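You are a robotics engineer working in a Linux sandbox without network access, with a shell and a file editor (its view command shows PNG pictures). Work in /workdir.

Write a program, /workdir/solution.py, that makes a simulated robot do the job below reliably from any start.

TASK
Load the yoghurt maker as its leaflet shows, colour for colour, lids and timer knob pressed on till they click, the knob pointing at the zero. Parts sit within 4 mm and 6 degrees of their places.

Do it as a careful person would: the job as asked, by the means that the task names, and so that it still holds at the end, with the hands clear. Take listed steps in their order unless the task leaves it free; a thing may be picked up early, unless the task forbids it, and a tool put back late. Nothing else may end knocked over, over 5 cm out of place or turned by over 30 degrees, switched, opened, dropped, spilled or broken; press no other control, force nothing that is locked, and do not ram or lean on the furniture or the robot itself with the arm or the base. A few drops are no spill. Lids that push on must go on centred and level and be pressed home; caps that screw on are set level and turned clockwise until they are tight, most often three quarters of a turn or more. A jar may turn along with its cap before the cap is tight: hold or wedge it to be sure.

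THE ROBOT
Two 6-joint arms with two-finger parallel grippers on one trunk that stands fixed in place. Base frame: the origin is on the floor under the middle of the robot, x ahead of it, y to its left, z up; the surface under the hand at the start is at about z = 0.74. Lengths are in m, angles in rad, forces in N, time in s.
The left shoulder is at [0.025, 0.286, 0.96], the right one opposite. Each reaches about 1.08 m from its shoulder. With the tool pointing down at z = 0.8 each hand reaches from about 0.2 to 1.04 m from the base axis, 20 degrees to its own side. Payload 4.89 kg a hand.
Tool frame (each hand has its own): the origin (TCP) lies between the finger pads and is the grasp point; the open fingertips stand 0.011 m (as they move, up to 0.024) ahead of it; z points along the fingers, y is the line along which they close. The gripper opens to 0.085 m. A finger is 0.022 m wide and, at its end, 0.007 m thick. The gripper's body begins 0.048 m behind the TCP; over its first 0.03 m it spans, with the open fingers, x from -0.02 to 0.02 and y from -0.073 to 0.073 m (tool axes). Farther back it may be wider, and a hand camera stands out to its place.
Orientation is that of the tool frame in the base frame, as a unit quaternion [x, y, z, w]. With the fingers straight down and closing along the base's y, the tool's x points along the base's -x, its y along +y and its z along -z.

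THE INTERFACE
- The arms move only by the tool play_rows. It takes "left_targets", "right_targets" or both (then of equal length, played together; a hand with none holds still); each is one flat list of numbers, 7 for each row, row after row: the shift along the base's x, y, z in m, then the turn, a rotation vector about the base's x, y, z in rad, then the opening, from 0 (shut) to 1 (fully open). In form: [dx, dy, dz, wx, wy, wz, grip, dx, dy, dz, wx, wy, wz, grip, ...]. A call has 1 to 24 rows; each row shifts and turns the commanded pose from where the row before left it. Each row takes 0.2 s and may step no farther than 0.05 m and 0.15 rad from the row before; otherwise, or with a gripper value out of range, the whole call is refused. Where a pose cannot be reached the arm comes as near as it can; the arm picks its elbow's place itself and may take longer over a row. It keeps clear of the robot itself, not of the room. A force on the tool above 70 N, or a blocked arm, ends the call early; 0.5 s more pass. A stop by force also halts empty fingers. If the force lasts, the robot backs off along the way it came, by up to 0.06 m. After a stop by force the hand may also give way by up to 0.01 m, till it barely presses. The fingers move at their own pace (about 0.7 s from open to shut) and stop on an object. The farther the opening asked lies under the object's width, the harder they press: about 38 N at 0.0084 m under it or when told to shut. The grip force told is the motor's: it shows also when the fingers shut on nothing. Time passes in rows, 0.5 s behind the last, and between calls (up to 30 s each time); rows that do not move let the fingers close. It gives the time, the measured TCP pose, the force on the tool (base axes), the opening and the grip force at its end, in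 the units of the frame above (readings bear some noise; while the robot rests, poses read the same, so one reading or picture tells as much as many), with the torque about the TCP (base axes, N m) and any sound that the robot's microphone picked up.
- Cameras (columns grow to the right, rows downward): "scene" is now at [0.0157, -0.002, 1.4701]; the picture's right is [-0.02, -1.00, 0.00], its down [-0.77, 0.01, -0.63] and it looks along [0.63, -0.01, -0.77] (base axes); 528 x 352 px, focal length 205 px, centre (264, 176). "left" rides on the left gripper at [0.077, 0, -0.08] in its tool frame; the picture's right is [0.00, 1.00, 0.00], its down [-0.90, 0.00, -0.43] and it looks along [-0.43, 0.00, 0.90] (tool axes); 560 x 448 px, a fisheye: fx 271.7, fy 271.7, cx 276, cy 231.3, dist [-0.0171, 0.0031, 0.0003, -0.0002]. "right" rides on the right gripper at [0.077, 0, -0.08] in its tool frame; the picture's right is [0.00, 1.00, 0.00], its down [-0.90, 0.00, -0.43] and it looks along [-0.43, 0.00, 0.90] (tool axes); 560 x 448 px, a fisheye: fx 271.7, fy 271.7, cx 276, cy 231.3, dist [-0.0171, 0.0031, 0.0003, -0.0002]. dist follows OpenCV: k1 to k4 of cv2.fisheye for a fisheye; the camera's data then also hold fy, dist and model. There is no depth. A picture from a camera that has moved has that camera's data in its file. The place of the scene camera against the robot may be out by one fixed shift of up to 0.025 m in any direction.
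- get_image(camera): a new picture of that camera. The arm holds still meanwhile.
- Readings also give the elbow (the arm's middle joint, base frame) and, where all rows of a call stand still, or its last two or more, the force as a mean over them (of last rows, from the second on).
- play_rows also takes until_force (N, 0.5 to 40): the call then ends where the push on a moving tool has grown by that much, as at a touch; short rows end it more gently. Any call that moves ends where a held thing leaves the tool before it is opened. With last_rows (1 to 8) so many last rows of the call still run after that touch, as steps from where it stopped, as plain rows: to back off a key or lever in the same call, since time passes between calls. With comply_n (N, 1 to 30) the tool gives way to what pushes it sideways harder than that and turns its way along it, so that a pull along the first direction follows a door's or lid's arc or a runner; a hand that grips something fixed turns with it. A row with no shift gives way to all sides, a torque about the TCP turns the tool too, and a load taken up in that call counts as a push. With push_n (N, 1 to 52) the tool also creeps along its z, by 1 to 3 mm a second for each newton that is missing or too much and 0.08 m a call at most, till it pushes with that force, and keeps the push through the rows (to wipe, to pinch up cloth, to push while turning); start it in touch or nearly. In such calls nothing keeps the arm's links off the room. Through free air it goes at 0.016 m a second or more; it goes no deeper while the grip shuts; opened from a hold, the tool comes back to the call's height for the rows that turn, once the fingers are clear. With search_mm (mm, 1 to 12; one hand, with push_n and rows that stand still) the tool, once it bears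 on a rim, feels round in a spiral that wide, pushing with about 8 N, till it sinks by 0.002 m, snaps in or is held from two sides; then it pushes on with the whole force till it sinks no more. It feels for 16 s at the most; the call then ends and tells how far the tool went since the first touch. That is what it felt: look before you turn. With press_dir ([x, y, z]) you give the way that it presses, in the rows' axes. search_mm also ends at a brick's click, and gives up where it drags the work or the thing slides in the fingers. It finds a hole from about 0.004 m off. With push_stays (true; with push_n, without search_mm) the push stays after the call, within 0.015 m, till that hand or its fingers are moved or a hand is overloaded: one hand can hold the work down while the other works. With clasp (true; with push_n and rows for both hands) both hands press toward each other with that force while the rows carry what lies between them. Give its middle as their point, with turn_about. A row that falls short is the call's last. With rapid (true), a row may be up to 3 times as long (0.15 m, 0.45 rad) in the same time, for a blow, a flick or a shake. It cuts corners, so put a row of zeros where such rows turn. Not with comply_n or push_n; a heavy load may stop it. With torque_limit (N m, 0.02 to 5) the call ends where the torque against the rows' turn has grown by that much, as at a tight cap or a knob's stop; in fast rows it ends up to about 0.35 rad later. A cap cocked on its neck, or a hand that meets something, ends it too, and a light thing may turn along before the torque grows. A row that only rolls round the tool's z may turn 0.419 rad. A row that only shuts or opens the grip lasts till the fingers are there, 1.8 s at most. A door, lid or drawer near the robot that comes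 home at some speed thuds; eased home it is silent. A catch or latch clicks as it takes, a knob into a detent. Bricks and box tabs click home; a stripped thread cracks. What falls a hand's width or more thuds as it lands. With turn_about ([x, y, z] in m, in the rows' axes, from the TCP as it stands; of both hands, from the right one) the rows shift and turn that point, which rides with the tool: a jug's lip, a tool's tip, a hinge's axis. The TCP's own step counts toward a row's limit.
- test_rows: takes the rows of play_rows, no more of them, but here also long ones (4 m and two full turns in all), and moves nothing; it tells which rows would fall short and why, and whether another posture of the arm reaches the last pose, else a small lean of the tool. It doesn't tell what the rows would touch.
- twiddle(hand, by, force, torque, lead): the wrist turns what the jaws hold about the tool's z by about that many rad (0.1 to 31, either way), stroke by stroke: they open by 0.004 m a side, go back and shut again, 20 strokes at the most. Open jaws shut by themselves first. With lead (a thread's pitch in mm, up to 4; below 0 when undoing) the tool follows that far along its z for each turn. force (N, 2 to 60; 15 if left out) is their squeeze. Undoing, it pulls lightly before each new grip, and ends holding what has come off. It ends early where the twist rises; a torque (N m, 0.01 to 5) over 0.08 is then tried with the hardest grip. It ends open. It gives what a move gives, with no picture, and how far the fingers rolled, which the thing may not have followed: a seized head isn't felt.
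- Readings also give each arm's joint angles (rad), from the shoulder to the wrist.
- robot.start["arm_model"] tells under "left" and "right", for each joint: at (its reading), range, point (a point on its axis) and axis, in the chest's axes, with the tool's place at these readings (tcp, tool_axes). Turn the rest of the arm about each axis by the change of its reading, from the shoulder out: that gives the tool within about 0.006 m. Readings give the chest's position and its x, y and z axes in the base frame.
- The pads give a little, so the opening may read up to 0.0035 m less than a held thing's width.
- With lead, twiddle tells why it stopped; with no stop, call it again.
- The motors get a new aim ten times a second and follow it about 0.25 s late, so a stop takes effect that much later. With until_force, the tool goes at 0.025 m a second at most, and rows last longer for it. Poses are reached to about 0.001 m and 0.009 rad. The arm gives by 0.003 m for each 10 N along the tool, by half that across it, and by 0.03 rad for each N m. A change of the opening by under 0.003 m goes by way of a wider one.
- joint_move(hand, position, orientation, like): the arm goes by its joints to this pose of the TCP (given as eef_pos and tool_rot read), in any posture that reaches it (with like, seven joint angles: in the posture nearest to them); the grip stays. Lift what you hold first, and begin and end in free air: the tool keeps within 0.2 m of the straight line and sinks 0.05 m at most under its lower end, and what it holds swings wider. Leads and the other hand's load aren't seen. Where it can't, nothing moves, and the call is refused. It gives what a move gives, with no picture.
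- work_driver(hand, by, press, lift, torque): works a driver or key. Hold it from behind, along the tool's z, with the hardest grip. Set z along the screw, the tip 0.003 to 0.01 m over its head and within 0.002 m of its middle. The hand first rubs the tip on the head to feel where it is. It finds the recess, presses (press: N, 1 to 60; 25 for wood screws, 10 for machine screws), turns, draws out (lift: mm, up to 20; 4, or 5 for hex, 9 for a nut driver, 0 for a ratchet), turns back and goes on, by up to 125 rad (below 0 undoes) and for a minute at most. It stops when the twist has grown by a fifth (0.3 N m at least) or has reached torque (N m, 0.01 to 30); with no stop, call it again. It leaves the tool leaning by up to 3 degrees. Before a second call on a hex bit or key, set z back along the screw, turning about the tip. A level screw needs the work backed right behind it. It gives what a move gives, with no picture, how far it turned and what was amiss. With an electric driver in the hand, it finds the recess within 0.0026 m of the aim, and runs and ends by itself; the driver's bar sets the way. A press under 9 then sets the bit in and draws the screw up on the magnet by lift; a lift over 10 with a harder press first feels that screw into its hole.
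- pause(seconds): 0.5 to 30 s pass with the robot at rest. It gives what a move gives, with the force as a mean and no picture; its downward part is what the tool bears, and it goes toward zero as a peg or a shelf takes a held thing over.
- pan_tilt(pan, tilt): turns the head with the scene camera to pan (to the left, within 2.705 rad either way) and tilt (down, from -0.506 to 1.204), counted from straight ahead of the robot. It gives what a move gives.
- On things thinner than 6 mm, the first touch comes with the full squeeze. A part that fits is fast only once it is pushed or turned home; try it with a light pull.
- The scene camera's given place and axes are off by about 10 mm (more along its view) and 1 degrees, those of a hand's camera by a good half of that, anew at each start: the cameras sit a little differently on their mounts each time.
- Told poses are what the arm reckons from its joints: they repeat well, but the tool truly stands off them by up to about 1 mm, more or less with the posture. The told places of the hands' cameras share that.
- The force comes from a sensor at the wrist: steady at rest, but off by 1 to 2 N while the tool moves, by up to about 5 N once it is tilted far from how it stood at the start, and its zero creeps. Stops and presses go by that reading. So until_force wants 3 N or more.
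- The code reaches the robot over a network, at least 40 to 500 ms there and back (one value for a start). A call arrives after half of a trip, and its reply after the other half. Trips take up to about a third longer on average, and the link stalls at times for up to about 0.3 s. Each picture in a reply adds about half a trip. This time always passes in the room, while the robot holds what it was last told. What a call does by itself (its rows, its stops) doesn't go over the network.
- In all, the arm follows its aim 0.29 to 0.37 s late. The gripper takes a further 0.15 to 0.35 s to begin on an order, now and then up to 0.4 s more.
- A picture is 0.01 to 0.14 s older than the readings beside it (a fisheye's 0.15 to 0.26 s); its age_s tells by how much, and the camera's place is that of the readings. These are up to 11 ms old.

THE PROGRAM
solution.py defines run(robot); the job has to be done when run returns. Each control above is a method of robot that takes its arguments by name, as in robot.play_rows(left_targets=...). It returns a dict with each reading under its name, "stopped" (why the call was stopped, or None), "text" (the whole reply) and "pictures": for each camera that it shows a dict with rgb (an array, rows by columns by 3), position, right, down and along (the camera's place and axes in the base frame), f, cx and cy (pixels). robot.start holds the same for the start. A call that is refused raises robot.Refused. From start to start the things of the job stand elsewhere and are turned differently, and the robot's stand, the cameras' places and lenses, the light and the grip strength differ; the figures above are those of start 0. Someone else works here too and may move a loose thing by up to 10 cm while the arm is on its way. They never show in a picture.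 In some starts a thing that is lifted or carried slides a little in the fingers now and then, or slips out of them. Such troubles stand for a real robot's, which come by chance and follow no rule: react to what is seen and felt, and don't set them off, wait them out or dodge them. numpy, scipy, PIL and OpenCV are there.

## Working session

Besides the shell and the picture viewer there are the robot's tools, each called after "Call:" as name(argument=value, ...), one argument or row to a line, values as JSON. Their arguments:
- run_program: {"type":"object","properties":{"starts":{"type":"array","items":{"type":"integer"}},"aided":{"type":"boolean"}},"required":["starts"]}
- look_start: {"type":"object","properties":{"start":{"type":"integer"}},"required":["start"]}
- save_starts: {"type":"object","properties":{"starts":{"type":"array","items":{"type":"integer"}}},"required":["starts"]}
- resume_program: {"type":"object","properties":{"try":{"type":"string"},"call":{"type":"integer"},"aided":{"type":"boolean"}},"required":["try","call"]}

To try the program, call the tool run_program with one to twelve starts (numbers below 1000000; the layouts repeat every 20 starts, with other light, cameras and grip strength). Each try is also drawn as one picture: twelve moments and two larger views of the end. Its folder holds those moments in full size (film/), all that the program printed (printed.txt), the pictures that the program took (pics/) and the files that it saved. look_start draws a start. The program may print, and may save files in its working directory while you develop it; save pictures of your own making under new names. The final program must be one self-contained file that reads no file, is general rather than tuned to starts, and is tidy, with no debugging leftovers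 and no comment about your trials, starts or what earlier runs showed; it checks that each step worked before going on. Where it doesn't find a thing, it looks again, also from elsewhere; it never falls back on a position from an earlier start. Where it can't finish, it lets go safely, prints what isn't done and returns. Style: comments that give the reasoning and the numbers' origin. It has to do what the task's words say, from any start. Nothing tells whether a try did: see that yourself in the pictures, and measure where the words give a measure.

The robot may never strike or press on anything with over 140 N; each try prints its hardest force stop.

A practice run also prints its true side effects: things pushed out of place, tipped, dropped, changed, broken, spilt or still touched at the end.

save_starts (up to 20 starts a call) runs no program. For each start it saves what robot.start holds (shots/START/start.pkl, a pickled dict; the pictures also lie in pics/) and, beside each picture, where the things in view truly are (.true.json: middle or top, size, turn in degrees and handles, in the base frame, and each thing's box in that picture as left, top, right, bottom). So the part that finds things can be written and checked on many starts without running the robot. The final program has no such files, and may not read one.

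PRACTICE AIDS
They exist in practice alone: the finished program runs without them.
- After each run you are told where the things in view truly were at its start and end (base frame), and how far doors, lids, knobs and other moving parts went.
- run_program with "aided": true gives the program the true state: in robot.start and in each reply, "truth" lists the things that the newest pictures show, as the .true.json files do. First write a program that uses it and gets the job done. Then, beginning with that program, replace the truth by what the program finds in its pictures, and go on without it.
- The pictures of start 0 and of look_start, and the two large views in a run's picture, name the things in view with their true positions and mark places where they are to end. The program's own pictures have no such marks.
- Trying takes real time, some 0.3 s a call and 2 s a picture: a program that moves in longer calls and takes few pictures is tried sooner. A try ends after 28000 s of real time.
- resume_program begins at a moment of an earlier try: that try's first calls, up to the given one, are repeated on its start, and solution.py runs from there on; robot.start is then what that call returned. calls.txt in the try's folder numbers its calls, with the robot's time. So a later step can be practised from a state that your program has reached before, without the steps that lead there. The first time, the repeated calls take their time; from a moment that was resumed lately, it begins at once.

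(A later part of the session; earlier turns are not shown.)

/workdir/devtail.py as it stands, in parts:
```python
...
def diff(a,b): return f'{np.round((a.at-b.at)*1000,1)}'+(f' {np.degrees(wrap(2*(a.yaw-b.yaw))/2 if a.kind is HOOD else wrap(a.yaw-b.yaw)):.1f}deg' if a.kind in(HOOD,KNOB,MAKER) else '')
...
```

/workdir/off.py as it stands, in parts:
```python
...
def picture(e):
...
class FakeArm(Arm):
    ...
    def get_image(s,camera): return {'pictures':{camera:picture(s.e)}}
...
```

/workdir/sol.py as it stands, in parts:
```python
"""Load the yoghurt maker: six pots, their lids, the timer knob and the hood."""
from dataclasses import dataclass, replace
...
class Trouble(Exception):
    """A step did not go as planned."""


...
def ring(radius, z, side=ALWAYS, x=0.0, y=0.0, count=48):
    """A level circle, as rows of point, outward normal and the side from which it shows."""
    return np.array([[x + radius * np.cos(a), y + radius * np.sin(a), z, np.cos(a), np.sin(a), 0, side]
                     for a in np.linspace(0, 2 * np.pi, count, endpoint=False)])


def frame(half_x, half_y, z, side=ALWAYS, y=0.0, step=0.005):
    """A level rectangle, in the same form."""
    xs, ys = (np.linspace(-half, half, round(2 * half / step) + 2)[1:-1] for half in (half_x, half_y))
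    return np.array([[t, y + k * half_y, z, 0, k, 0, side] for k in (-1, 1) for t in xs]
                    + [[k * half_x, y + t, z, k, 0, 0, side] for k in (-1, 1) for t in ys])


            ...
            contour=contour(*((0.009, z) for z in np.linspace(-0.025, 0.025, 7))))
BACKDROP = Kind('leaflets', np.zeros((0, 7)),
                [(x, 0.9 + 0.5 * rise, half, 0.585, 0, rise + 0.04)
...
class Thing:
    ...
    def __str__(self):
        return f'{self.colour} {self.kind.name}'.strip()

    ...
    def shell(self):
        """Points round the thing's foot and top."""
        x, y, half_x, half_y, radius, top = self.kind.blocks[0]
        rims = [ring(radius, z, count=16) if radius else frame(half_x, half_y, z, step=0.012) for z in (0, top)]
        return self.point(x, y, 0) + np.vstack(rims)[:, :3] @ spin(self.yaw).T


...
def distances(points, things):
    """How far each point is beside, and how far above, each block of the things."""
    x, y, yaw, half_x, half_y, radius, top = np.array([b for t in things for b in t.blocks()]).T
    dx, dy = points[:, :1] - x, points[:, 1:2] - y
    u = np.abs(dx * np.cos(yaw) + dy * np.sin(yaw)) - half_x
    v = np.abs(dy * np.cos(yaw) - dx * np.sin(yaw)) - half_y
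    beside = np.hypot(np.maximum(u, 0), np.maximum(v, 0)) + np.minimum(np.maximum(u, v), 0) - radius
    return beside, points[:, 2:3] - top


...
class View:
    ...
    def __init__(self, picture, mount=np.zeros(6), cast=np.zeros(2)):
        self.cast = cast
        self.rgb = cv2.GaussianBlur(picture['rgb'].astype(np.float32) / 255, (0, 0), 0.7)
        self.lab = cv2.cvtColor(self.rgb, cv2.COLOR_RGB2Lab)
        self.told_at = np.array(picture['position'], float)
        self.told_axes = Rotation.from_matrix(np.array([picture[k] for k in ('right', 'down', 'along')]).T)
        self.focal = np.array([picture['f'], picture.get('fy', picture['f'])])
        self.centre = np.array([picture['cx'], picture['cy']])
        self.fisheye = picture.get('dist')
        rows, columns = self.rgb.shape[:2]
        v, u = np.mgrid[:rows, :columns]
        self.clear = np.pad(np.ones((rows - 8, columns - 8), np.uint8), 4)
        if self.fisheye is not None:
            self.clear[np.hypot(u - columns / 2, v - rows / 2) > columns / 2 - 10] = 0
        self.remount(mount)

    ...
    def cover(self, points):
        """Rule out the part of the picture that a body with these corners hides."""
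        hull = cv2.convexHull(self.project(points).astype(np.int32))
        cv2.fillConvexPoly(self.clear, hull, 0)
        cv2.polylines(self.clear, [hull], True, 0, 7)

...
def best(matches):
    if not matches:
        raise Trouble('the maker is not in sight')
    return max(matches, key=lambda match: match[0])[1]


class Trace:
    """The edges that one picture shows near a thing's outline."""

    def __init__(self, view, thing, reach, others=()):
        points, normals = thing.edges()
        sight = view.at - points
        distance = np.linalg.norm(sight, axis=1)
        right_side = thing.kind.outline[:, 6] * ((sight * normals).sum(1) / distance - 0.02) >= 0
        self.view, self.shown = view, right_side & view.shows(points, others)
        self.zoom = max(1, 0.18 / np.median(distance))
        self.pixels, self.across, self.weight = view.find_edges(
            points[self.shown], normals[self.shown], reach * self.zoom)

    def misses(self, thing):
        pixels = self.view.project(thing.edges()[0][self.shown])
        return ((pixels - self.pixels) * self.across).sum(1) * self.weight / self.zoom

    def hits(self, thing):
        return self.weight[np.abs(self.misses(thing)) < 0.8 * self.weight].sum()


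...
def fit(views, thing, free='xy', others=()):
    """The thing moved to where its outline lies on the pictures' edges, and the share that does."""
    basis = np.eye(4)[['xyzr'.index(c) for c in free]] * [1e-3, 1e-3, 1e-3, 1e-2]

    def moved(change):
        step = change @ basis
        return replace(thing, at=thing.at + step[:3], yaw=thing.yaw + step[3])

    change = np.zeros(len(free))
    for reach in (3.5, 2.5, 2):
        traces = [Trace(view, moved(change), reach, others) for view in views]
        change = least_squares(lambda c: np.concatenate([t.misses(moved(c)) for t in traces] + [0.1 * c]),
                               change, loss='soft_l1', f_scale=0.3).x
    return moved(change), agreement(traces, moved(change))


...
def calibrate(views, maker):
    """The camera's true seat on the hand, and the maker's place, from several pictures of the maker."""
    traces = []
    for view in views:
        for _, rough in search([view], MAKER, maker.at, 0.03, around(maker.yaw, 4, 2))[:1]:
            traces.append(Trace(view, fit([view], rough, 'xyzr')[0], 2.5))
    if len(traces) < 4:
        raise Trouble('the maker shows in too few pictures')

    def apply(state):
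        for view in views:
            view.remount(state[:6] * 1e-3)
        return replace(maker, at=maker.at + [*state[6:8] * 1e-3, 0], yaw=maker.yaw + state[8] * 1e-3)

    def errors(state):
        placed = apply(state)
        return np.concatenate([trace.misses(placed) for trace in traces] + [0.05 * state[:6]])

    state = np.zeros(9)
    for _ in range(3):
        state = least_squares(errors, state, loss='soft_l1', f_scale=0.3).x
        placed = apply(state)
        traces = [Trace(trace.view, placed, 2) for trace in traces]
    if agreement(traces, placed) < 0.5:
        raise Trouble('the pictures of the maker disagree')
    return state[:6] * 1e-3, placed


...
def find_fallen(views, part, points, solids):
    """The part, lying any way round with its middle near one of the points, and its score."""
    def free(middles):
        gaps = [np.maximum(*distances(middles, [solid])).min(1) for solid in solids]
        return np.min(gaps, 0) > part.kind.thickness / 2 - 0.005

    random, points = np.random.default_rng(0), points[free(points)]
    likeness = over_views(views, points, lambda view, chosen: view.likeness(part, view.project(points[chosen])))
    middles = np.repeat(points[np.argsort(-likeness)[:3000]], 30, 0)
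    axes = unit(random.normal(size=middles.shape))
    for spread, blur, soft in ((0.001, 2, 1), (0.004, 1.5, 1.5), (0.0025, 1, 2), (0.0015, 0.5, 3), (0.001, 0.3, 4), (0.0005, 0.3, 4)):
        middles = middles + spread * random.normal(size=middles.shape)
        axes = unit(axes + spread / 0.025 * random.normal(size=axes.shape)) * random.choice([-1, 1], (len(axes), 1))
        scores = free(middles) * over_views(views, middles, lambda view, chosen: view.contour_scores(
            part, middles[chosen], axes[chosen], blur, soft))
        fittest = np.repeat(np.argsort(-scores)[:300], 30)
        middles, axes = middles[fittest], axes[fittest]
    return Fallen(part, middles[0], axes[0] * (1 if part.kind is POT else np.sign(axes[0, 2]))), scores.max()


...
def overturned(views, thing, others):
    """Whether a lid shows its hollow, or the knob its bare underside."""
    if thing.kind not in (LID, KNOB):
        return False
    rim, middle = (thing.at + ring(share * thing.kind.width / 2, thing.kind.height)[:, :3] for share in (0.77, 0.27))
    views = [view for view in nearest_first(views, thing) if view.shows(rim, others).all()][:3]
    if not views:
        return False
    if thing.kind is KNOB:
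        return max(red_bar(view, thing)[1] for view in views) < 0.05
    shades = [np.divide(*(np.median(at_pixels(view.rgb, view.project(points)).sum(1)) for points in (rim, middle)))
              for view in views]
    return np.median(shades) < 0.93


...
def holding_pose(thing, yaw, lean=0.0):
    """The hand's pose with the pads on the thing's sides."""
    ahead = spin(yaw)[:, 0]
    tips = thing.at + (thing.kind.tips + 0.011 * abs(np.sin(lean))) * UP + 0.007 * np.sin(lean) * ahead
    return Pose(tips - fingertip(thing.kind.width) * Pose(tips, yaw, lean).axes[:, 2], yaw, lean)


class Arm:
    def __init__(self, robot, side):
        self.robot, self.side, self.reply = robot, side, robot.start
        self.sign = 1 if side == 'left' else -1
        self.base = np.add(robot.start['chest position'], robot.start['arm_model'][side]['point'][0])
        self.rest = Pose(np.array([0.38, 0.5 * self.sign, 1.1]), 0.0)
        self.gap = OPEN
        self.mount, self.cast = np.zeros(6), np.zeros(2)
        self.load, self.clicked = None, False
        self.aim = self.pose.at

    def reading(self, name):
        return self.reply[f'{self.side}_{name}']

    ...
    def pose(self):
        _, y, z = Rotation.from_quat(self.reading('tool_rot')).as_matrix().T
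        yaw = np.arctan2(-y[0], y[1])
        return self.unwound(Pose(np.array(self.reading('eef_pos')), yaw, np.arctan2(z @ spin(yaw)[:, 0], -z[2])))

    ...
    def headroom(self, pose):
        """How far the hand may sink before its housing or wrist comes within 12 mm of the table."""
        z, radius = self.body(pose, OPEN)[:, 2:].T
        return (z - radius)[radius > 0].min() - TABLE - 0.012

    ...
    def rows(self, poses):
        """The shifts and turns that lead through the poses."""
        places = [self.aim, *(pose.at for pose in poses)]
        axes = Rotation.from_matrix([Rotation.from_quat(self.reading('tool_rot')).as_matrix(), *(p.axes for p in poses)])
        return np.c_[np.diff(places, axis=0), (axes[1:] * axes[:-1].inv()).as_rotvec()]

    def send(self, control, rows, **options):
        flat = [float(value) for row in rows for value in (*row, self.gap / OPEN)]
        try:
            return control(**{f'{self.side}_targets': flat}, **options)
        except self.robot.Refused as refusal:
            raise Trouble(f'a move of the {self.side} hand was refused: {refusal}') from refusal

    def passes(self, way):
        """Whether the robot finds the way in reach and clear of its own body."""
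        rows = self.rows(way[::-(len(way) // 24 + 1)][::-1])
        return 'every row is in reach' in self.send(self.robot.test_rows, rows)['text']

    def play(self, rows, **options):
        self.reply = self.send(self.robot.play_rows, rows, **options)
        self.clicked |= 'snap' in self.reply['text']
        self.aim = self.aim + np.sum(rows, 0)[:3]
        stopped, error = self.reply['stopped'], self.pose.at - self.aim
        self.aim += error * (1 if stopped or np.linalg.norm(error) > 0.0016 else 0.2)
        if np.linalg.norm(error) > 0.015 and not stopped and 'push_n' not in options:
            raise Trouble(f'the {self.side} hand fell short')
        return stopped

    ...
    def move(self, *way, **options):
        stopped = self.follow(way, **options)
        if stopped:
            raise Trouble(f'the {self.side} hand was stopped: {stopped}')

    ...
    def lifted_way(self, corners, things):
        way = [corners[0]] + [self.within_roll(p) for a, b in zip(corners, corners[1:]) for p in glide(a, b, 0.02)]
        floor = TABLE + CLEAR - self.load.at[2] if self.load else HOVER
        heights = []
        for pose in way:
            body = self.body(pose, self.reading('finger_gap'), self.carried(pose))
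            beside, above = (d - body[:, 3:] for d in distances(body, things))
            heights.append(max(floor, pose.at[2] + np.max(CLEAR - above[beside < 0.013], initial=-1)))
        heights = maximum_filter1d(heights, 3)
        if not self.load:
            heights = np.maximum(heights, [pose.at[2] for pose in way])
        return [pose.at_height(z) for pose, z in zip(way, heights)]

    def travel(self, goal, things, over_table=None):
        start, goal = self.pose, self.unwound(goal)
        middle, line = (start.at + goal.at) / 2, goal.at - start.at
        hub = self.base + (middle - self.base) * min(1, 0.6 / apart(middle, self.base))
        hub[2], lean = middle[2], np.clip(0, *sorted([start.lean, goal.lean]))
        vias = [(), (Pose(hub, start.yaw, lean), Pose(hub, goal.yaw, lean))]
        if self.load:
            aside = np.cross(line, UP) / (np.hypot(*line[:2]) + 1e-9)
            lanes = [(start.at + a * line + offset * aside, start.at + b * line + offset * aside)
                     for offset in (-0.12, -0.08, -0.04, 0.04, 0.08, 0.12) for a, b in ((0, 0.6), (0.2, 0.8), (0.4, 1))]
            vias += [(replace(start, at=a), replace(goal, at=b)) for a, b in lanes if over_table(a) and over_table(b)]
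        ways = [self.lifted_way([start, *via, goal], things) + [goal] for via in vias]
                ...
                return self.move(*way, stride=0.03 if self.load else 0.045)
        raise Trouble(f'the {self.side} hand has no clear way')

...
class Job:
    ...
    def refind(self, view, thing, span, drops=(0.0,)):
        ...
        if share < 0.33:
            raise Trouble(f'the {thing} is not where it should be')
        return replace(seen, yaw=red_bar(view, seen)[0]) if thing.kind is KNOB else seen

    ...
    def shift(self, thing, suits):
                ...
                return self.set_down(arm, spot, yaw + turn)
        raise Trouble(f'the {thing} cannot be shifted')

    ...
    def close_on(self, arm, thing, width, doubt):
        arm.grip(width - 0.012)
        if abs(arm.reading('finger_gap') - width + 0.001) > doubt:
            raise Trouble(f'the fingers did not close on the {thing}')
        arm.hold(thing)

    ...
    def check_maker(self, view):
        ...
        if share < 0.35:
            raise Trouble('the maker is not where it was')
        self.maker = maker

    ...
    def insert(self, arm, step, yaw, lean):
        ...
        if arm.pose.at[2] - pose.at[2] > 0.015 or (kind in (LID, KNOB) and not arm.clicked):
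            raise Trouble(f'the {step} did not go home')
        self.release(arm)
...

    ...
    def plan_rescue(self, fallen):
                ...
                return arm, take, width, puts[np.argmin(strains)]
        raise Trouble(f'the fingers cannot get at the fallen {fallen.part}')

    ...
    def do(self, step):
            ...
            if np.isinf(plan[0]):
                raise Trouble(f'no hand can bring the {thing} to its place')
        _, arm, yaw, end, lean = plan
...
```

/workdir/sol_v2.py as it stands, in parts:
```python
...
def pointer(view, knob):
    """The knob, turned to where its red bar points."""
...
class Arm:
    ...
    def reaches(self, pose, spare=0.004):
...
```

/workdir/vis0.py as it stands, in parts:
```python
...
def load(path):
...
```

View /workdir/runs/026_start39/film.png

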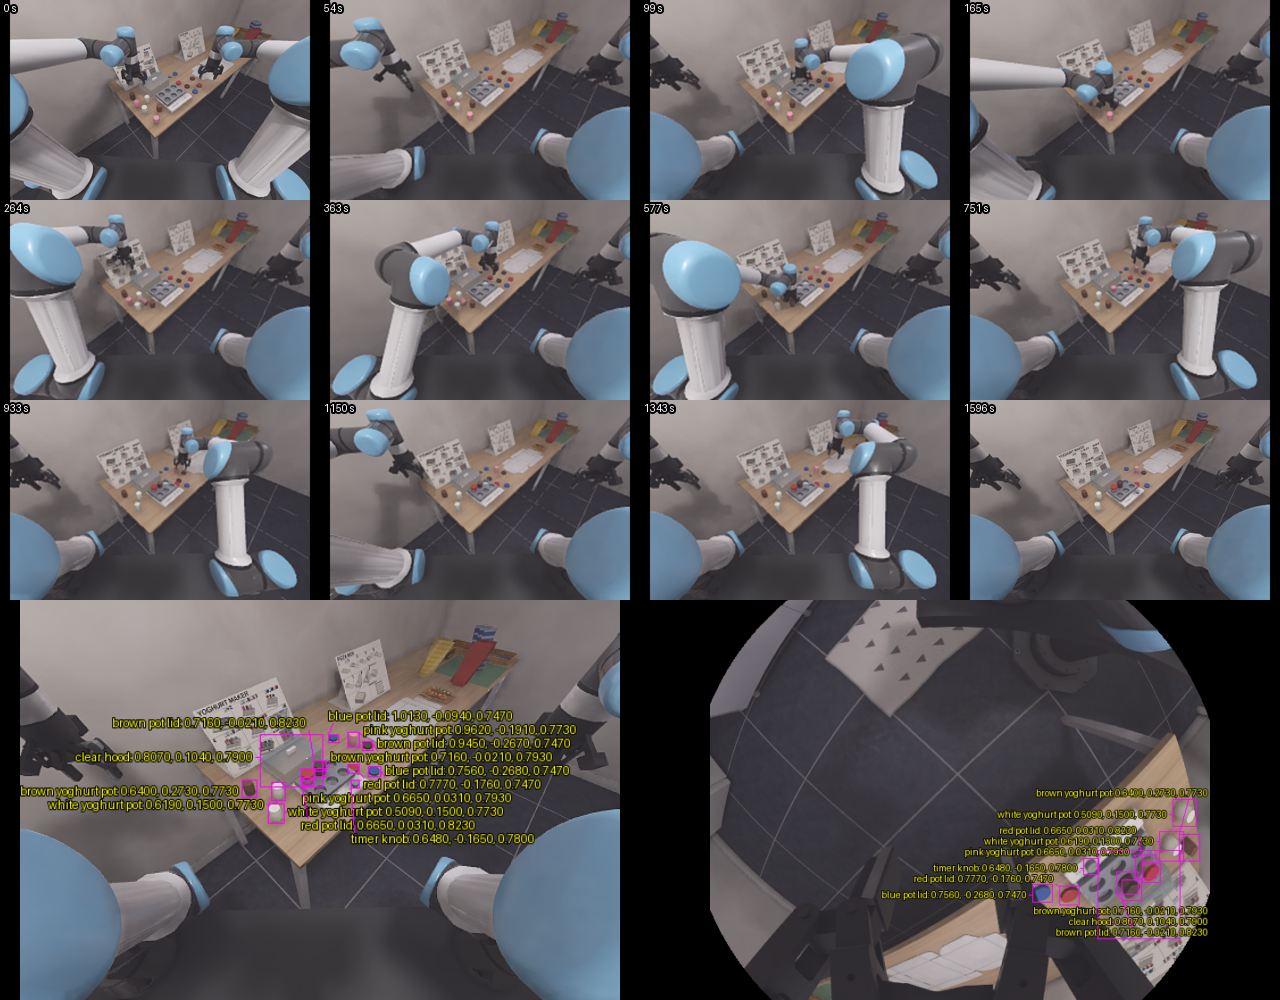

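```bash
cd /workdir; cp sol.py sol_v3.py; awk 'length>120{print FILENAME": "FNR": "length}' sol.py; python3 - <<'E'
import pickle,glob
s=pickle.load(open(sorted(glob.glob('shots/*/start.pkl'))[0],'rb'))
print(s['arm_model']['left'])
E
grep -h "heard" runs/016_start27/trace.txt | cut -c1-60,200-420 | head -12
```

```text
sol.py: 62: 122
sol.py: 105: 122
sol.py: 106: 129
sol.py: 158: 126
sol.py: 418: 134
sol.py: 590: 121
sol.py: 802: 127
sol.py: 914: 124
sol.py: 936: 125
{'at': [0.25464, 0.0918, 0.0, 1.59418, 1.68302, 1.57464, 0.25307], 'range': [[-2.96706, 2.96706], [-1.65806, 1.95477], [0.0, 0.0], [0.03491, 2.86234], [-1.15192, 4.76475], [-2.96706, 2.96706], [-3.05433, 3.05433]], 'point': [[0.06, 0.42, 0.0], [0.0253, 0.2864, 0.0], [0.0253, 0.2864, 0.0], [0.0959, 0.4034, 0.4232], [0.4728, 0.3053, 0.3782], [0.4408, 0.1824, 0.3782], [0.5374, 0.1577, 0.2779]], 'axis': [[0.0, 0.0, -1.0], [0.2518, 0.9678, 0.0], [0.0, 0.0, 0.0], [0.2518, 0.9678, 0.0], [-0.2518, -0.9678, 0.0], [0.9678, -0.2518, -0.0029], [0.0019, -0.0044, 1.0]], 'slides': [False, False, False, False, False, False, False], 'tcp': [0.5371, 0.1583, 0.1359], 'tool_axes': [[-1.0, 0.0015, 0.0019], [0.0016, 1.0, 0.0044], [-0.0019, 0.0044, -1.0]]}
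127 t=322 r insert/do/do rows=8 [('until_force', 5)] pos=[0.ked; the commanded pose now lies on the row's line, as far along as the tool got ['heard: snap']
142 t=356 r insert/do/do rows=8 [('until_force', 5)] pos=[0.d; the commanded pose now lies on the row's line, as far along as the tool got ['heard: snap']
157 t=389 r insert/do/do rows=8 [('until_force', 5)] pos=[0.ked; the commanded pose now lies on the row's line, as far along as the tool got ['heard: snap']
243 t=596 r insert/do/do rows=8 [('until_force', 5)] pos=[0.d; the commanded pose now lies on the row's line, as far along as the tool got ['heard: snap']
260 t=636 r insert/do/do rows=8 [('until_force', 5)] pos=[0.ked; the commanded pose now lies on the row's line, as far along as the tool got ['heard: snap']
289 t=704 r insert/do/do rows=8 [('until_force', 5)] pos=[0.sked; the commanded pose now lies on the row's line, as far along as the tool got ['heard: snap']
336 t=828 l insert/do/do rows=5 [('push_n', 10)] pos=[0.6842
```

```bash
cd /workdir; cat > p1.py <<'EOF'
"""Load the yoghurt maker as its leaflet shows: six pots, their lids, the timer knob and the hood.

There is no depth camera, but every part has a known shape and stands on a known level, so things are found by
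laying their outlines over the edges in the pictures. The maker, whose six wells make a good target, first serves
to calibrate the hand cameras. The hands then survey the table. Each part is looked at again just before it is
gripped, and once more in the fingers, together with the maker, just before it goes in. Whenever a check fails,
the robot puts down what it holds, surveys the table anew, stands up what has fallen and tries the step again.

Lengths are in m, angles in rad and forces in N, in the robot's base frame unless said otherwise.
"""
from dataclasses import dataclass, replace
from itertools import product

import cv2
import numpy as np
from scipy.ndimage import map_coordinates, maximum_filter, maximum_filter1d
from scipy.optimize import least_squares, linear_sum_assignment
from scipy.spatial.transform import Rotation

TABLE = 0.74  # height of the table top, from the robot's description
UP = np.array([0.0, 0.0, 1.0])


class Trouble(Exception):
    """A step did not go as planned."""


def wrap(angle):
    return (angle + np.pi) % (2 * np.pi) - np.pi


def spin(yaw):
    c, s = np.cos(yaw), np.sin(yaw)
    return np.array([[c, -s, 0.0], [s, c, 0.0], [0.0, 0.0, 1.0]])


def around(yaw, span, step):
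    """Angles up to span degrees to either side of yaw, step degrees apart."""
    return yaw + np.radians(np.arange(-span, span + step / 2, step))


def unit(vectors):
    return vectors / (np.linalg.norm(vectors, axis=-1, keepdims=True) + 1e-12)


def apart(a, b):
    """The level distance between two points."""
    return np.hypot(a[0] - b[0], a[1] - b[1])


# ---------------------------------------------------------------------------------------------------- the parts

# A foot's edge shows only on the camera's side (NEAR); a rounded top edge is sharp only on the other (FAR).
ALWAYS, NEAR, FAR = 0, 1, -1


def ring(radius, z, side=ALWAYS, x=0.0, y=0.0, count=48):
    """A level circle, as rows of point, outward normal and the side from which it shows."""
    return np.array([[x + radius * np.cos(a), y + radius * np.sin(a), z, np.cos(a), np.sin(a), 0, side]
                     for a in np.linspace(0, 2 * np.pi, count, endpoint=False)])


def frame(half_x, half_y, z, side=ALWAYS, y=0.0, step=0.005):
    """A level rectangle, in the same form."""
    xs, ys = (np.linspace(-half, half, round(2 * half / step) + 2)[1:-1] for half in (half_x, half_y))
    return np.array([[t, y + k * half_y, z, 0, k, 0, side] for k in (-1, 1) for t in xs]
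                    + [[k * half_x, y + t, z, k, 0, 0, side] for k in (-1, 1) for t in ys])


def contour(*profile):
    """A round body's contour, as rows of point and direction, from pairs of radius and height over its middle."""
    rows = [(0, k * radius, z, 0, 0, 1) for radius, z in profile[1:-1] for k in (-1, 1)]
    for (radius, z), k in ((profile[0], 1), (profile[-1], -1)):
        rows += [(k * radius * np.cos(a), radius * np.sin(a), z, -k * np.sin(a), np.cos(a), 0)
                 for a in around(0, 60, 30)]
    return np.array(rows)


@dataclass(frozen=True, eq=False)
class Kind:
    """A sort of thing, in its own frame, whose origin is the middle of its foot."""
    name: str
    outline: np.ndarray  # the edges that show from above when it stands upright
    blocks: list  # rounded boxes that enclose it: x, y, half length, half width, corner radius, top
    width: float = 0.0  # between the pads
    tips: float = 0.0  # height of the fingertips over its foot when it is held
    slack: float = 0.0  # tilt from which it still drops back on its foot, going by its width and height
    tints: dict = None  # its colours, as View.tints gives them
    contour: np.ndarray = None  # what shows of it when it lies any way round

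    @property
    def height(self):
        return max(block[-1] for block in self.blocks)

    @property
    def thickness(self):
        return min(self.width, self.height)


# Sizes and colours are measured on the parts. The maker's origin lies under the middle of its tray; seen from its
# console, x points to the right and y to the back. The wells run from left to right, the back row first.
WELLS = [(0.072 * column, 0.036 * row) for row in (1, -1) for column in (-1, 0, 1)]
SHAFT = (0.056, -0.114)  # the timer's
TRAY, CONSOLE, WELL_FLOOR = 0.042, 0.030, 0.020  # heights over the table

MAKER = Kind('yoghurt maker',
             np.vstack([ring(0.026, TRAY, x=x, y=y, count=36) for x, y in WELLS]
                       + [frame(0.1116, 0.0756, TRAY), frame(0.1212, 0.025, 0.0286, y=-0.1143)]),
             [(0, -0.027, 0.122, 0.113, 0, CONSOLE), (0, 0, 0.112, 0.076, 0, TRAY)])
# A pot is held by its upper half, so that the fingertips stay above the tray when it stands in its well.
POT = Kind('pot', ring(0.020, 0.0625), [(0, 0, 0, 0, 0.025, 0.066)], width=0.050, tips=0.032, slack=0.3,
           tints={'pink': (0.30, 0.07), 'brown': (0.28, -0.11), 'white': (0.02, -0.04)},
           contour=contour((0.022, -0.029), *((0.0228, z) for z in (-0.022, -0.011, 0, 0.012)),
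                           *((0.020, z) for z in (0.024, 0.027, 0.030))))
LID = Kind('lid', np.vstack([ring(0.0257, 0.0136, FAR), ring(0.0254, 0.0001, NEAR)]),
           [(0, 0, 0, 0, 0.026, 0.014)], width=0.052, tips=0.003, slack=1.15,
           tints={'red': (0.87, 0.04), 'brown': (0.23, -0.02), 'blue': (-0.29, 0.46)},
           contour=contour(*((0.0256, z) for z in (-0.007, 0, 0.007))))
# The knob's x runs along its red pointer.
KNOB = Kind('knob', np.vstack([ring(0.0154, 0.0172), ring(0.0158, 0.0005, NEAR)]),
            [(0, 0, 0, 0, 0.016, 0.018)], width=0.032, tips=0.003, slack=0.8, tints={'': (-0.05, 0.08)},
            contour=contour(*((0.0156, z) for z in (-0.009, 0, 0.008))))
# The hood is clear, so it is known mainly by its handle, a bar along its x, by which it is also held.
HOOD = Kind('hood',
            np.vstack([frame(0.0243, 0.0075, 0.0987, step=0.002), frame(0.1156, 0.0796, 0.077, FAR, step=0.008)]),
            [(0, 0, 0.116, 0.08, 0, 0.08), (0, 0, 0.025, 0.008, 0, 0.1)], width=0.016, tips=0.084, slack=0.1,
            tints={'': (0, 0)}, contour=contour(*((0.009, z) for z in np.linspace(-0.025, 0.025, 7))))
# Room to keep out of, in the maker's frame: leaflets lean against the wall behind the parts (steps of 0.04 follow
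# their slope), and the table to the right of the parts belongs to another job.
BACKDROP = Kind('leaflets', np.zeros((0, 7)),
                [(x, 0.9 + 0.5 * rise, half, 0.585, 0, rise + 0.04)
                 for x, half in ((0, 0.245), (0.8, 0.4)) for rise in np.arange(0, 0.25, 0.04)]
                + [(1.0, 0, 0.45, 0.5, 0, 0.06)])


@dataclass(frozen=True, eq=False)
class Thing:
    """An upright thing with its foot at a place."""
    kind: Kind
    at: np.ndarray
    yaw: float = 0.0
    colour: str = ''

    def __str__(self):
        return f'{self.colour} {self.kind.name}'.strip()

    def point(self, x, y, z):
        return self.at + spin(self.yaw) @ [x, y, z]

    def local(self, point):
        return (point - self.at) @ spin(self.yaw)

    def edges(self):
        turn = spin(self.yaw).T
        return self.at + self.kind.outline[:, :3] @ turn, self.kind.outline[:, 3:6] @ turn

    def blocks(self):
        return [(*self.point(x, y, 0)[:2], self.yaw, half_x, half_y, radius, self.at[2] + top)
                for x, y, half_x, half_y, radius, top in self.kind.blocks]

    def shell(self):
        """Points round the thing's foot and top."""
        x, y, half_x, half_y, radius, top = self.kind.blocks[0]
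        rims = [ring(radius, z, count=16) if radius else frame(half_x, half_y, z, step=0.012) for z in (0, top)]
        return self.point(x, y, 0) + np.vstack(rims)[:, :3] @ spin(self.yaw).T


@dataclass(frozen=True, eq=False)
class Fallen:
    """A part that does not stand upright on the table. The hood's middle and axis are those of its handle."""
    part: Thing
    middle: np.ndarray
    axis: np.ndarray

    def bulk(self):
        """An upright thing that takes up the part's room."""
        kind = self.part.kind
        if kind is HOOD:
            return Thing(HOOD, np.array([*self.middle[:2], TABLE]), np.arctan2(self.axis[1], self.axis[0]))
        radius = np.hypot(kind.width, kind.height) / 2
        ball = replace(kind, blocks=[(0, 0, 0, 0, radius, 2 * radius)])
        return replace(self.part, kind=ball, at=self.middle - radius * UP)


def distances(points, things):
    """How far each point is beside, and how far above, each block of the things."""
    x, y, yaw, half_x, half_y, radius, top = np.array([b for t in things for b in t.blocks()]).T
    dx, dy = points[:, :1] - x, points[:, 1:2] - y
    u = np.abs(dx * np.cos(yaw) + dy * np.sin(yaw)) - half_x
    v = np.abs(dy * np.cos(yaw) - dx * np.sin(yaw)) - half_y
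    beside = np.hypot(np.maximum(u, 0), np.maximum(v, 0)) + np.minimum(np.maximum(u, v), 0) - radius
    return beside, points[:, 2:3] - top


# ------------------------------------------------------------------------------------------------------- seeing

def at_pixels(image, pixels):
    column, row = np.moveaxis(np.rint(pixels).astype(int), -1, 0)
    return image[np.clip(row, 0, image.shape[0] - 1), np.clip(column, 0, image.shape[1] - 1)]


class View:
    """A picture with its camera's geometry, corrected for the camera's seat on its mount and its colour cast."""

    def __init__(self, picture, mount=np.zeros(6), cast=np.zeros(2)):
        self.cast = cast
        self.rgb = cv2.GaussianBlur(picture['rgb'].astype(np.float32) / 255, (0, 0), 0.7)  # against the grain
        self.lab = cv2.cvtColor(self.rgb, cv2.COLOR_RGB2Lab)
        self.told_at = np.array(picture['position'], float)
        self.told_axes = Rotation.from_matrix(np.array([picture[k] for k in ('right', 'down', 'along')]).T)
        self.focal = np.array([picture['f'], picture.get('fy', picture['f'])])
        self.centre = np.array([picture['cx'], picture['cy']])
        self.fisheye = picture.get('dist')
        # The usable pixels: the picture's border and the rim of a fisheye's disc would pass for edges.
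        rows, columns = self.rgb.shape[:2]
        v, u = np.mgrid[:rows, :columns]
        self.clear = np.pad(np.ones((rows - 8, columns - 8), np.uint8), 4)
        if self.fisheye is not None:
            self.clear[np.hypot(u - columns / 2, v - rows / 2) > columns / 2 - 10] = 0
        self.remount(mount)

    def remount(self, mount):
        """Move the camera from its told place by a shift and a rotation vector in its own axes."""
        self.at = self.told_at + self.told_axes.apply(mount[:3])
        self.axes = (self.told_axes * Rotation.from_rotvec(mount[3:])).as_matrix()

    def project(self, points):
        q = (points - self.at) @ self.axes
        if self.fisheye is None:
            return q[..., :2] / np.maximum(q[..., 2:], 1e-3) * self.focal + self.centre
        off = np.hypot(q[..., 0], q[..., 1]) + 1e-12
        angle = np.arctan2(off, q[..., 2])
        # OpenCV's fisheye model, kept from folding back beyond the lens's field.
        bent = angle * np.polyval([*self.fisheye[::-1], 1], np.minimum(angle, 1.5) ** 2)
        return q[..., :2] * (bent / off)[..., None] * self.focal + self.centre

    def cover(self, points):
        """Rule out the part of the picture that a body with these corners hides."""
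        hull = cv2.convexHull(self.project(points).astype(np.int32))
        cv2.fillConvexPoly(self.clear, hull, 0)
        cv2.polylines(self.clear, [hull], True, 0, 7)

    def shows(self, points, others=()):
        """Which points lie in the usable picture and are not hidden by the other things."""
        u, v = np.moveaxis(self.project(points), -1, 0)
        shown = map_coordinates(self.clear, [v, u], order=0) > 0
        if others:
            sight = (self.at - points) / (self.at[2] - points[:, 2:])
            for rise in (0.004, 0.012, 0.022, 0.033, 0.046, 0.06):  # along the line of sight, up to a pot's height
                shown &= (np.maximum(*distances(points + rise * sight, others)) > 0.002).all(1)
        return shown

    def sample(self, image, pixels):
        return np.stack([map_coordinates(image[..., c], [pixels[..., 1], pixels[..., 0]], order=1)
                         for c in range(3)], -1)

    def tints(self, rgb):
        """The logarithms of red and of blue over green, which do not change with the brightness."""
        return np.log((rgb[..., ::2] + 0.01) / (rgb[..., 1:2] + 0.01)) - self.cast

    def likeness(self, part, pixels):
        """1 for the part's own colour, falling to 0 at about the distance between two pots' colours."""
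        tints = self.tints(at_pixels(self.rgb, pixels))
        return np.maximum(1 - np.linalg.norm(tints - part.kind.tints[part.colour], axis=-1) / 0.25, 0)

    def contour_scores(self, part, middles, axes, blur, soft):
        """For many poses of the part: how well edges run along its contour, with its colour inside."""
        dy, dx = np.gradient(cv2.GaussianBlur(self.lab, (0, 0), blur), axis=(0, 1))
        field = self.clear * ((dx + 1j * dy) ** 2).sum(-1) / ((dx * dx + dy * dy).sum(-1) + soft ** 2)
        sight = self.at - middles
        side = unit(np.cross(axes, sight))
        front = np.cross(side, axes) * np.sign((sight * axes).sum(1, keepdims=True))
        frames = np.stack([front, side, axes], 1)
        points = middles[:, None] + part.kind.contour[:, :3] @ frames
        pixels = self.project(points)
        along = (self.project(points + 1e-4 * part.kind.contour[:, 3:] @ frames) - pixels) @ [1, 1j]
        length = np.abs(along) + 1e-9
        edges = -(at_pixels(field, pixels) * along.conj() ** 2 / length).real.sum(1) / length.sum(1)
        inside = 0.65 * pixels + 0.35 * pixels.mean(1, keepdims=True)
        return edges * np.sqrt(self.likeness(part, inside).mean(1))

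    def edge_map(self, grid):
        """The edges of the picture laid on a level grid, and where the grid shows.

        An edge's direction is given as a doubled angle, so that it does not matter which side is darker. Its
        strength levels off from 2 Lab units a cell, just above the grain, so that white on white counts too.
        """
        pixels = self.project(grid).astype(np.float32)
        lab = cv2.GaussianBlur(cv2.remap(self.lab, pixels, None, cv2.INTER_LINEAR), (0, 0), 0.8)
        shown = cv2.erode(cv2.remap(self.clear, pixels, None, cv2.INTER_NEAREST), np.ones((3, 3)))
        dy, dx = np.gradient(lab, axis=(0, 1))
        weight = shown / ((dx * dx + dy * dy).sum(-1) + 2.0 ** 2)
        return np.dstack([(dx * dx - dy * dy).sum(-1) * weight, 2 * (dx * dy).sum(-1) * weight, shown])

    def find_edges(self, points, normals, reach):
        """The steepest change of colour within reach pixels across an outline: place, direction and weight."""
        pixels = self.project(points)
        along = self.project(points + 1e-4 * np.cross(normals, UP)) - pixels
        along /= np.linalg.norm(along, axis=1, keepdims=True)
        across = along[:, ::-1] * [1, -1]
        steps = np.arange(-reach - 0.75, reach + 0.76, 0.25)
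        line = pixels[:, None] + across[:, None] * steps[:, None]
        profile = np.mean([self.sample(self.lab, line + k * along[:, None]) for k in (-1, 0, 1)], 0)
        # Hue counts for more than lightness, as shadows change only the latter.
        slope = np.linalg.norm((profile[:, 4:] - profile[:, :-4]) * [1, 1.5, 1.5], axis=-1)
        steepest = slope.argmax(1)
        inner = np.clip(steepest, 1, slope.shape[1] - 2)
        before, peak, after = (slope[np.arange(len(steepest)), inner + k] for k in (-1, 0, 1))
        offset = steps[2:-2][inner] + 0.125 * (before - after) / (before - 2 * peak + after - 1e-9)
        weight = np.where(steepest == inner, np.minimum(peak / 4, 1), 0)
        return pixels + across * np.clip(offset, -reach, reach)[:, None], across, weight


def search(views, kind, middle, span, yaws=(0.0,), cell=0.002, least=0.4):
    """Places within span of middle where the kind's outline matches, best first, with scores up to 1.

    The pictures are laid on the level of each of the outline's edges; only what truly lies there adds up.
    """
    outline = kind.outline
    half, spread = int(np.hypot(*outline[:, :2].T).max() / cell) + 2, int(span / cell)
    ticks = np.arange(-half - spread, half + spread + 1) * cell
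    plane = np.dstack([*np.meshgrid(ticks, ticks), np.zeros((len(ticks),) * 2)]) + middle
    scores = np.zeros((len(yaws), 2 * spread + 1, 2 * spread + 1))
    for z in set(outline[:, 2]):
        total = sum(view.edge_map(plane + z * UP) for view in views)
        edges = (total[..., :2] / np.maximum(total[..., 2:], min(2, len(views)))).astype(np.float32)
        level = outline[outline[:, 2] == z]
        for score, yaw in zip(scores, yaws):
            column, row = (np.rint(level[:, :3] @ spin(yaw).T / cell).astype(int) + half).T[:2]
            twice = 2 * (np.arctan2(level[:, 4], level[:, 3]) + yaw)
            pattern = np.zeros((2 * half + 1, 2 * half + 1, 2), np.float32)
            np.add.at(pattern, (row, column), np.stack([np.cos(twice), np.sin(twice)], 1))
            score += cv2.matchTemplate(edges, pattern, cv2.TM_CCORR) / len(outline)
    top = scores.max(0)
    peaks = np.argwhere((top == maximum_filter(top, half)) & (top > least))
    found = [(top[r, c], Thing(kind, plane[r + half, c + half], yaws[scores[:, r, c].argmax()])) for r, c in peaks]
    return sorted(found, key=lambda item: -item[0])


def best_maker(matches):
    if not matches:
        raise Trouble('the maker is not in sight')
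    return max(matches, key=lambda match: match[0])[1]


def nearest_first(views, thing):
    return sorted(views, key=lambda view: np.linalg.norm(view.at - thing.at))


class Trace:
    """The edges that one picture shows near a thing's outline."""

    def __init__(self, view, thing, reach, others=()):
        points, normals = thing.edges()
        sight = view.at - points
        distance = np.linalg.norm(sight, axis=1)
        right_side = thing.kind.outline[:, 6] * ((sight * normals).sum(1) / distance - 0.02) >= 0
        self.view, self.shown = view, right_side & view.shows(points, others)
        # Closer than 0.18 a pixel is finer than the outlines are true, so the tolerances grow with the picture.
        self.zoom = max(1, 0.18 / np.median(distance))
        self.pixels, self.across, self.weight = view.find_edges(
            points[self.shown], normals[self.shown], reach * self.zoom)

    def misses(self, thing):
        pixels = self.view.project(thing.edges()[0][self.shown])
        return ((pixels - self.pixels) * self.across).sum(1) * self.weight / self.zoom

    def hits(self, thing):
        return self.weight[np.abs(self.misses(thing)) < 0.8 * self.weight].sum()


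def agreement(traces, thing):
    """The share of the shown outline that lies within a pixel of an edge. A mere sliver proves little."""
    shown = sum(trace.shown.sum() for trace in traces)
    return sum(trace.hits(thing) for trace in traces) / max(shown, 0.2 * len(thing.kind.outline))


def fit(views, thing, free='xy', others=()):
    """The thing, moved along the free axes (r turns it) till its outline lies on the edges, and the agreement."""
    basis = np.eye(4)[['xyzr'.index(c) for c in free]] * [1e-3, 1e-3, 1e-3, 1e-2]

    def moved(change):
        step = change @ basis
        return replace(thing, at=thing.at + step[:3], yaw=thing.yaw + step[3])

    change = np.zeros(len(free))
    for reach in (3.5, 2.5, 2):  # pixels: the first round spans a cell of the search, the later ones shed strays
        traces = [Trace(view, moved(change), reach, others) for view in views]
        change = least_squares(lambda c: np.concatenate([t.misses(moved(c)) for t in traces] + [0.1 * c]),
                               change, loss='soft_l1', f_scale=0.3).x
    return moved(change), agreement(traces, moved(change))


def locate(view, thing, span, drops=(0.0,)):
    """The thing as the picture shows it, within span of its place and lower by one of the drops."""
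    yaws = around(thing.yaw, 6, 1.5) if thing.kind is HOOD else (thing.yaw,)
    free = 'xy' + 'z' * (len(drops) > 1) + 'r' * (len(yaws) > 1)
    fits = [fit([view], replace(rough, colour=thing.colour), free) for drop in drops
            for _, rough in search([view], thing.kind, thing.at - drop * UP, span, yaws, 0.001, 0.1)[:2]]
    return max(fits, key=lambda item: item[1], default=(thing, 0.0))


def calibrate(views, maker):
    """The camera's true seat on the hand, and the maker's place, from several pictures of the maker.

    A hand camera sits about 5 mm and half a degree off its told place, but a pot has only 1 mm of play in its well.
    The error turns with the hand and the maker does not, so pictures from a hand turned many ways tell them apart.
    """
    traces = []
    for view in views:
        for _, rough in search([view], MAKER, maker.at, 0.03, around(maker.yaw, 4, 2))[:1]:
            traces.append(Trace(view, fit([view], rough, 'xyzr')[0], 2.5))
    if len(traces) < 4:
        raise Trouble('the maker shows in too few pictures')

    def apply(state):
        """The state holds the camera's shift and turn, then the maker's, in mm and mrad."""
        for view in views:
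            view.remount(state[:6] * 1e-3)
        return replace(maker, at=maker.at + [*state[6:8] * 1e-3, 0], yaw=maker.yaw + state[8] * 1e-3)

    def errors(state):
        placed = apply(state)
        return np.concatenate([trace.misses(placed) for trace in traces] + [0.05 * state[:6]])

    state = np.zeros(9)
    for _ in range(3):
        state = least_squares(errors, state, loss='soft_l1', f_scale=0.3).x
        placed = apply(state)
        traces = [Trace(trace.view, placed, 2) for trace in traces]
    if agreement(traces, placed) < 0.5:
        raise Trouble('the pictures of the maker disagree')
    return state[:6] * 1e-3, placed


def tint(views, points, others=()):
    """A surface's colour, taken from its darker half, as glare washes out the other."""
    samples = [(view, at_pixels(view.rgb, view.project(points[view.shows(points, others)]))) for view in views]
    tints = np.vstack([view.tints(rgb) for view, rgb in samples])
    brightness = np.vstack([rgb for _, rgb in samples]).sum(1)
    return np.median(tints[brightness <= np.median(brightness)], 0) if len(tints) else np.zeros(2)


def over_views(views, points, rate):
    """The mean of rate(view, chosen) over the views that show each point from above; fewer than three count less."""
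    total, count = np.zeros((2, len(points)))
    for view in views:
        chosen = view.shows(points) & (apart(points.T, view.at) < 0.2)
        if chosen.any():
            total[chosen] += rate(view, chosen)
            count += chosen
    return total / np.maximum(count, 3)


def find_fallen(views, part, points, solids):
    """The part, lying any way round with its middle near one of the points, and its score.

    Poses are drawn at random where the colour fits. Round by round the best are kept and shaken, less each time,
    while the pictures' blur is taken back.
    """
    def free(middles):
        gaps = [np.maximum(*distances(middles, [solid])).min(1) for solid in solids]
        return np.min(gaps, 0) > part.kind.thickness / 2 - 0.005

    random, points = np.random.default_rng(0), points[free(points)]
    likeness = over_views(views, points, lambda view, chosen: view.likeness(part, view.project(points[chosen])))
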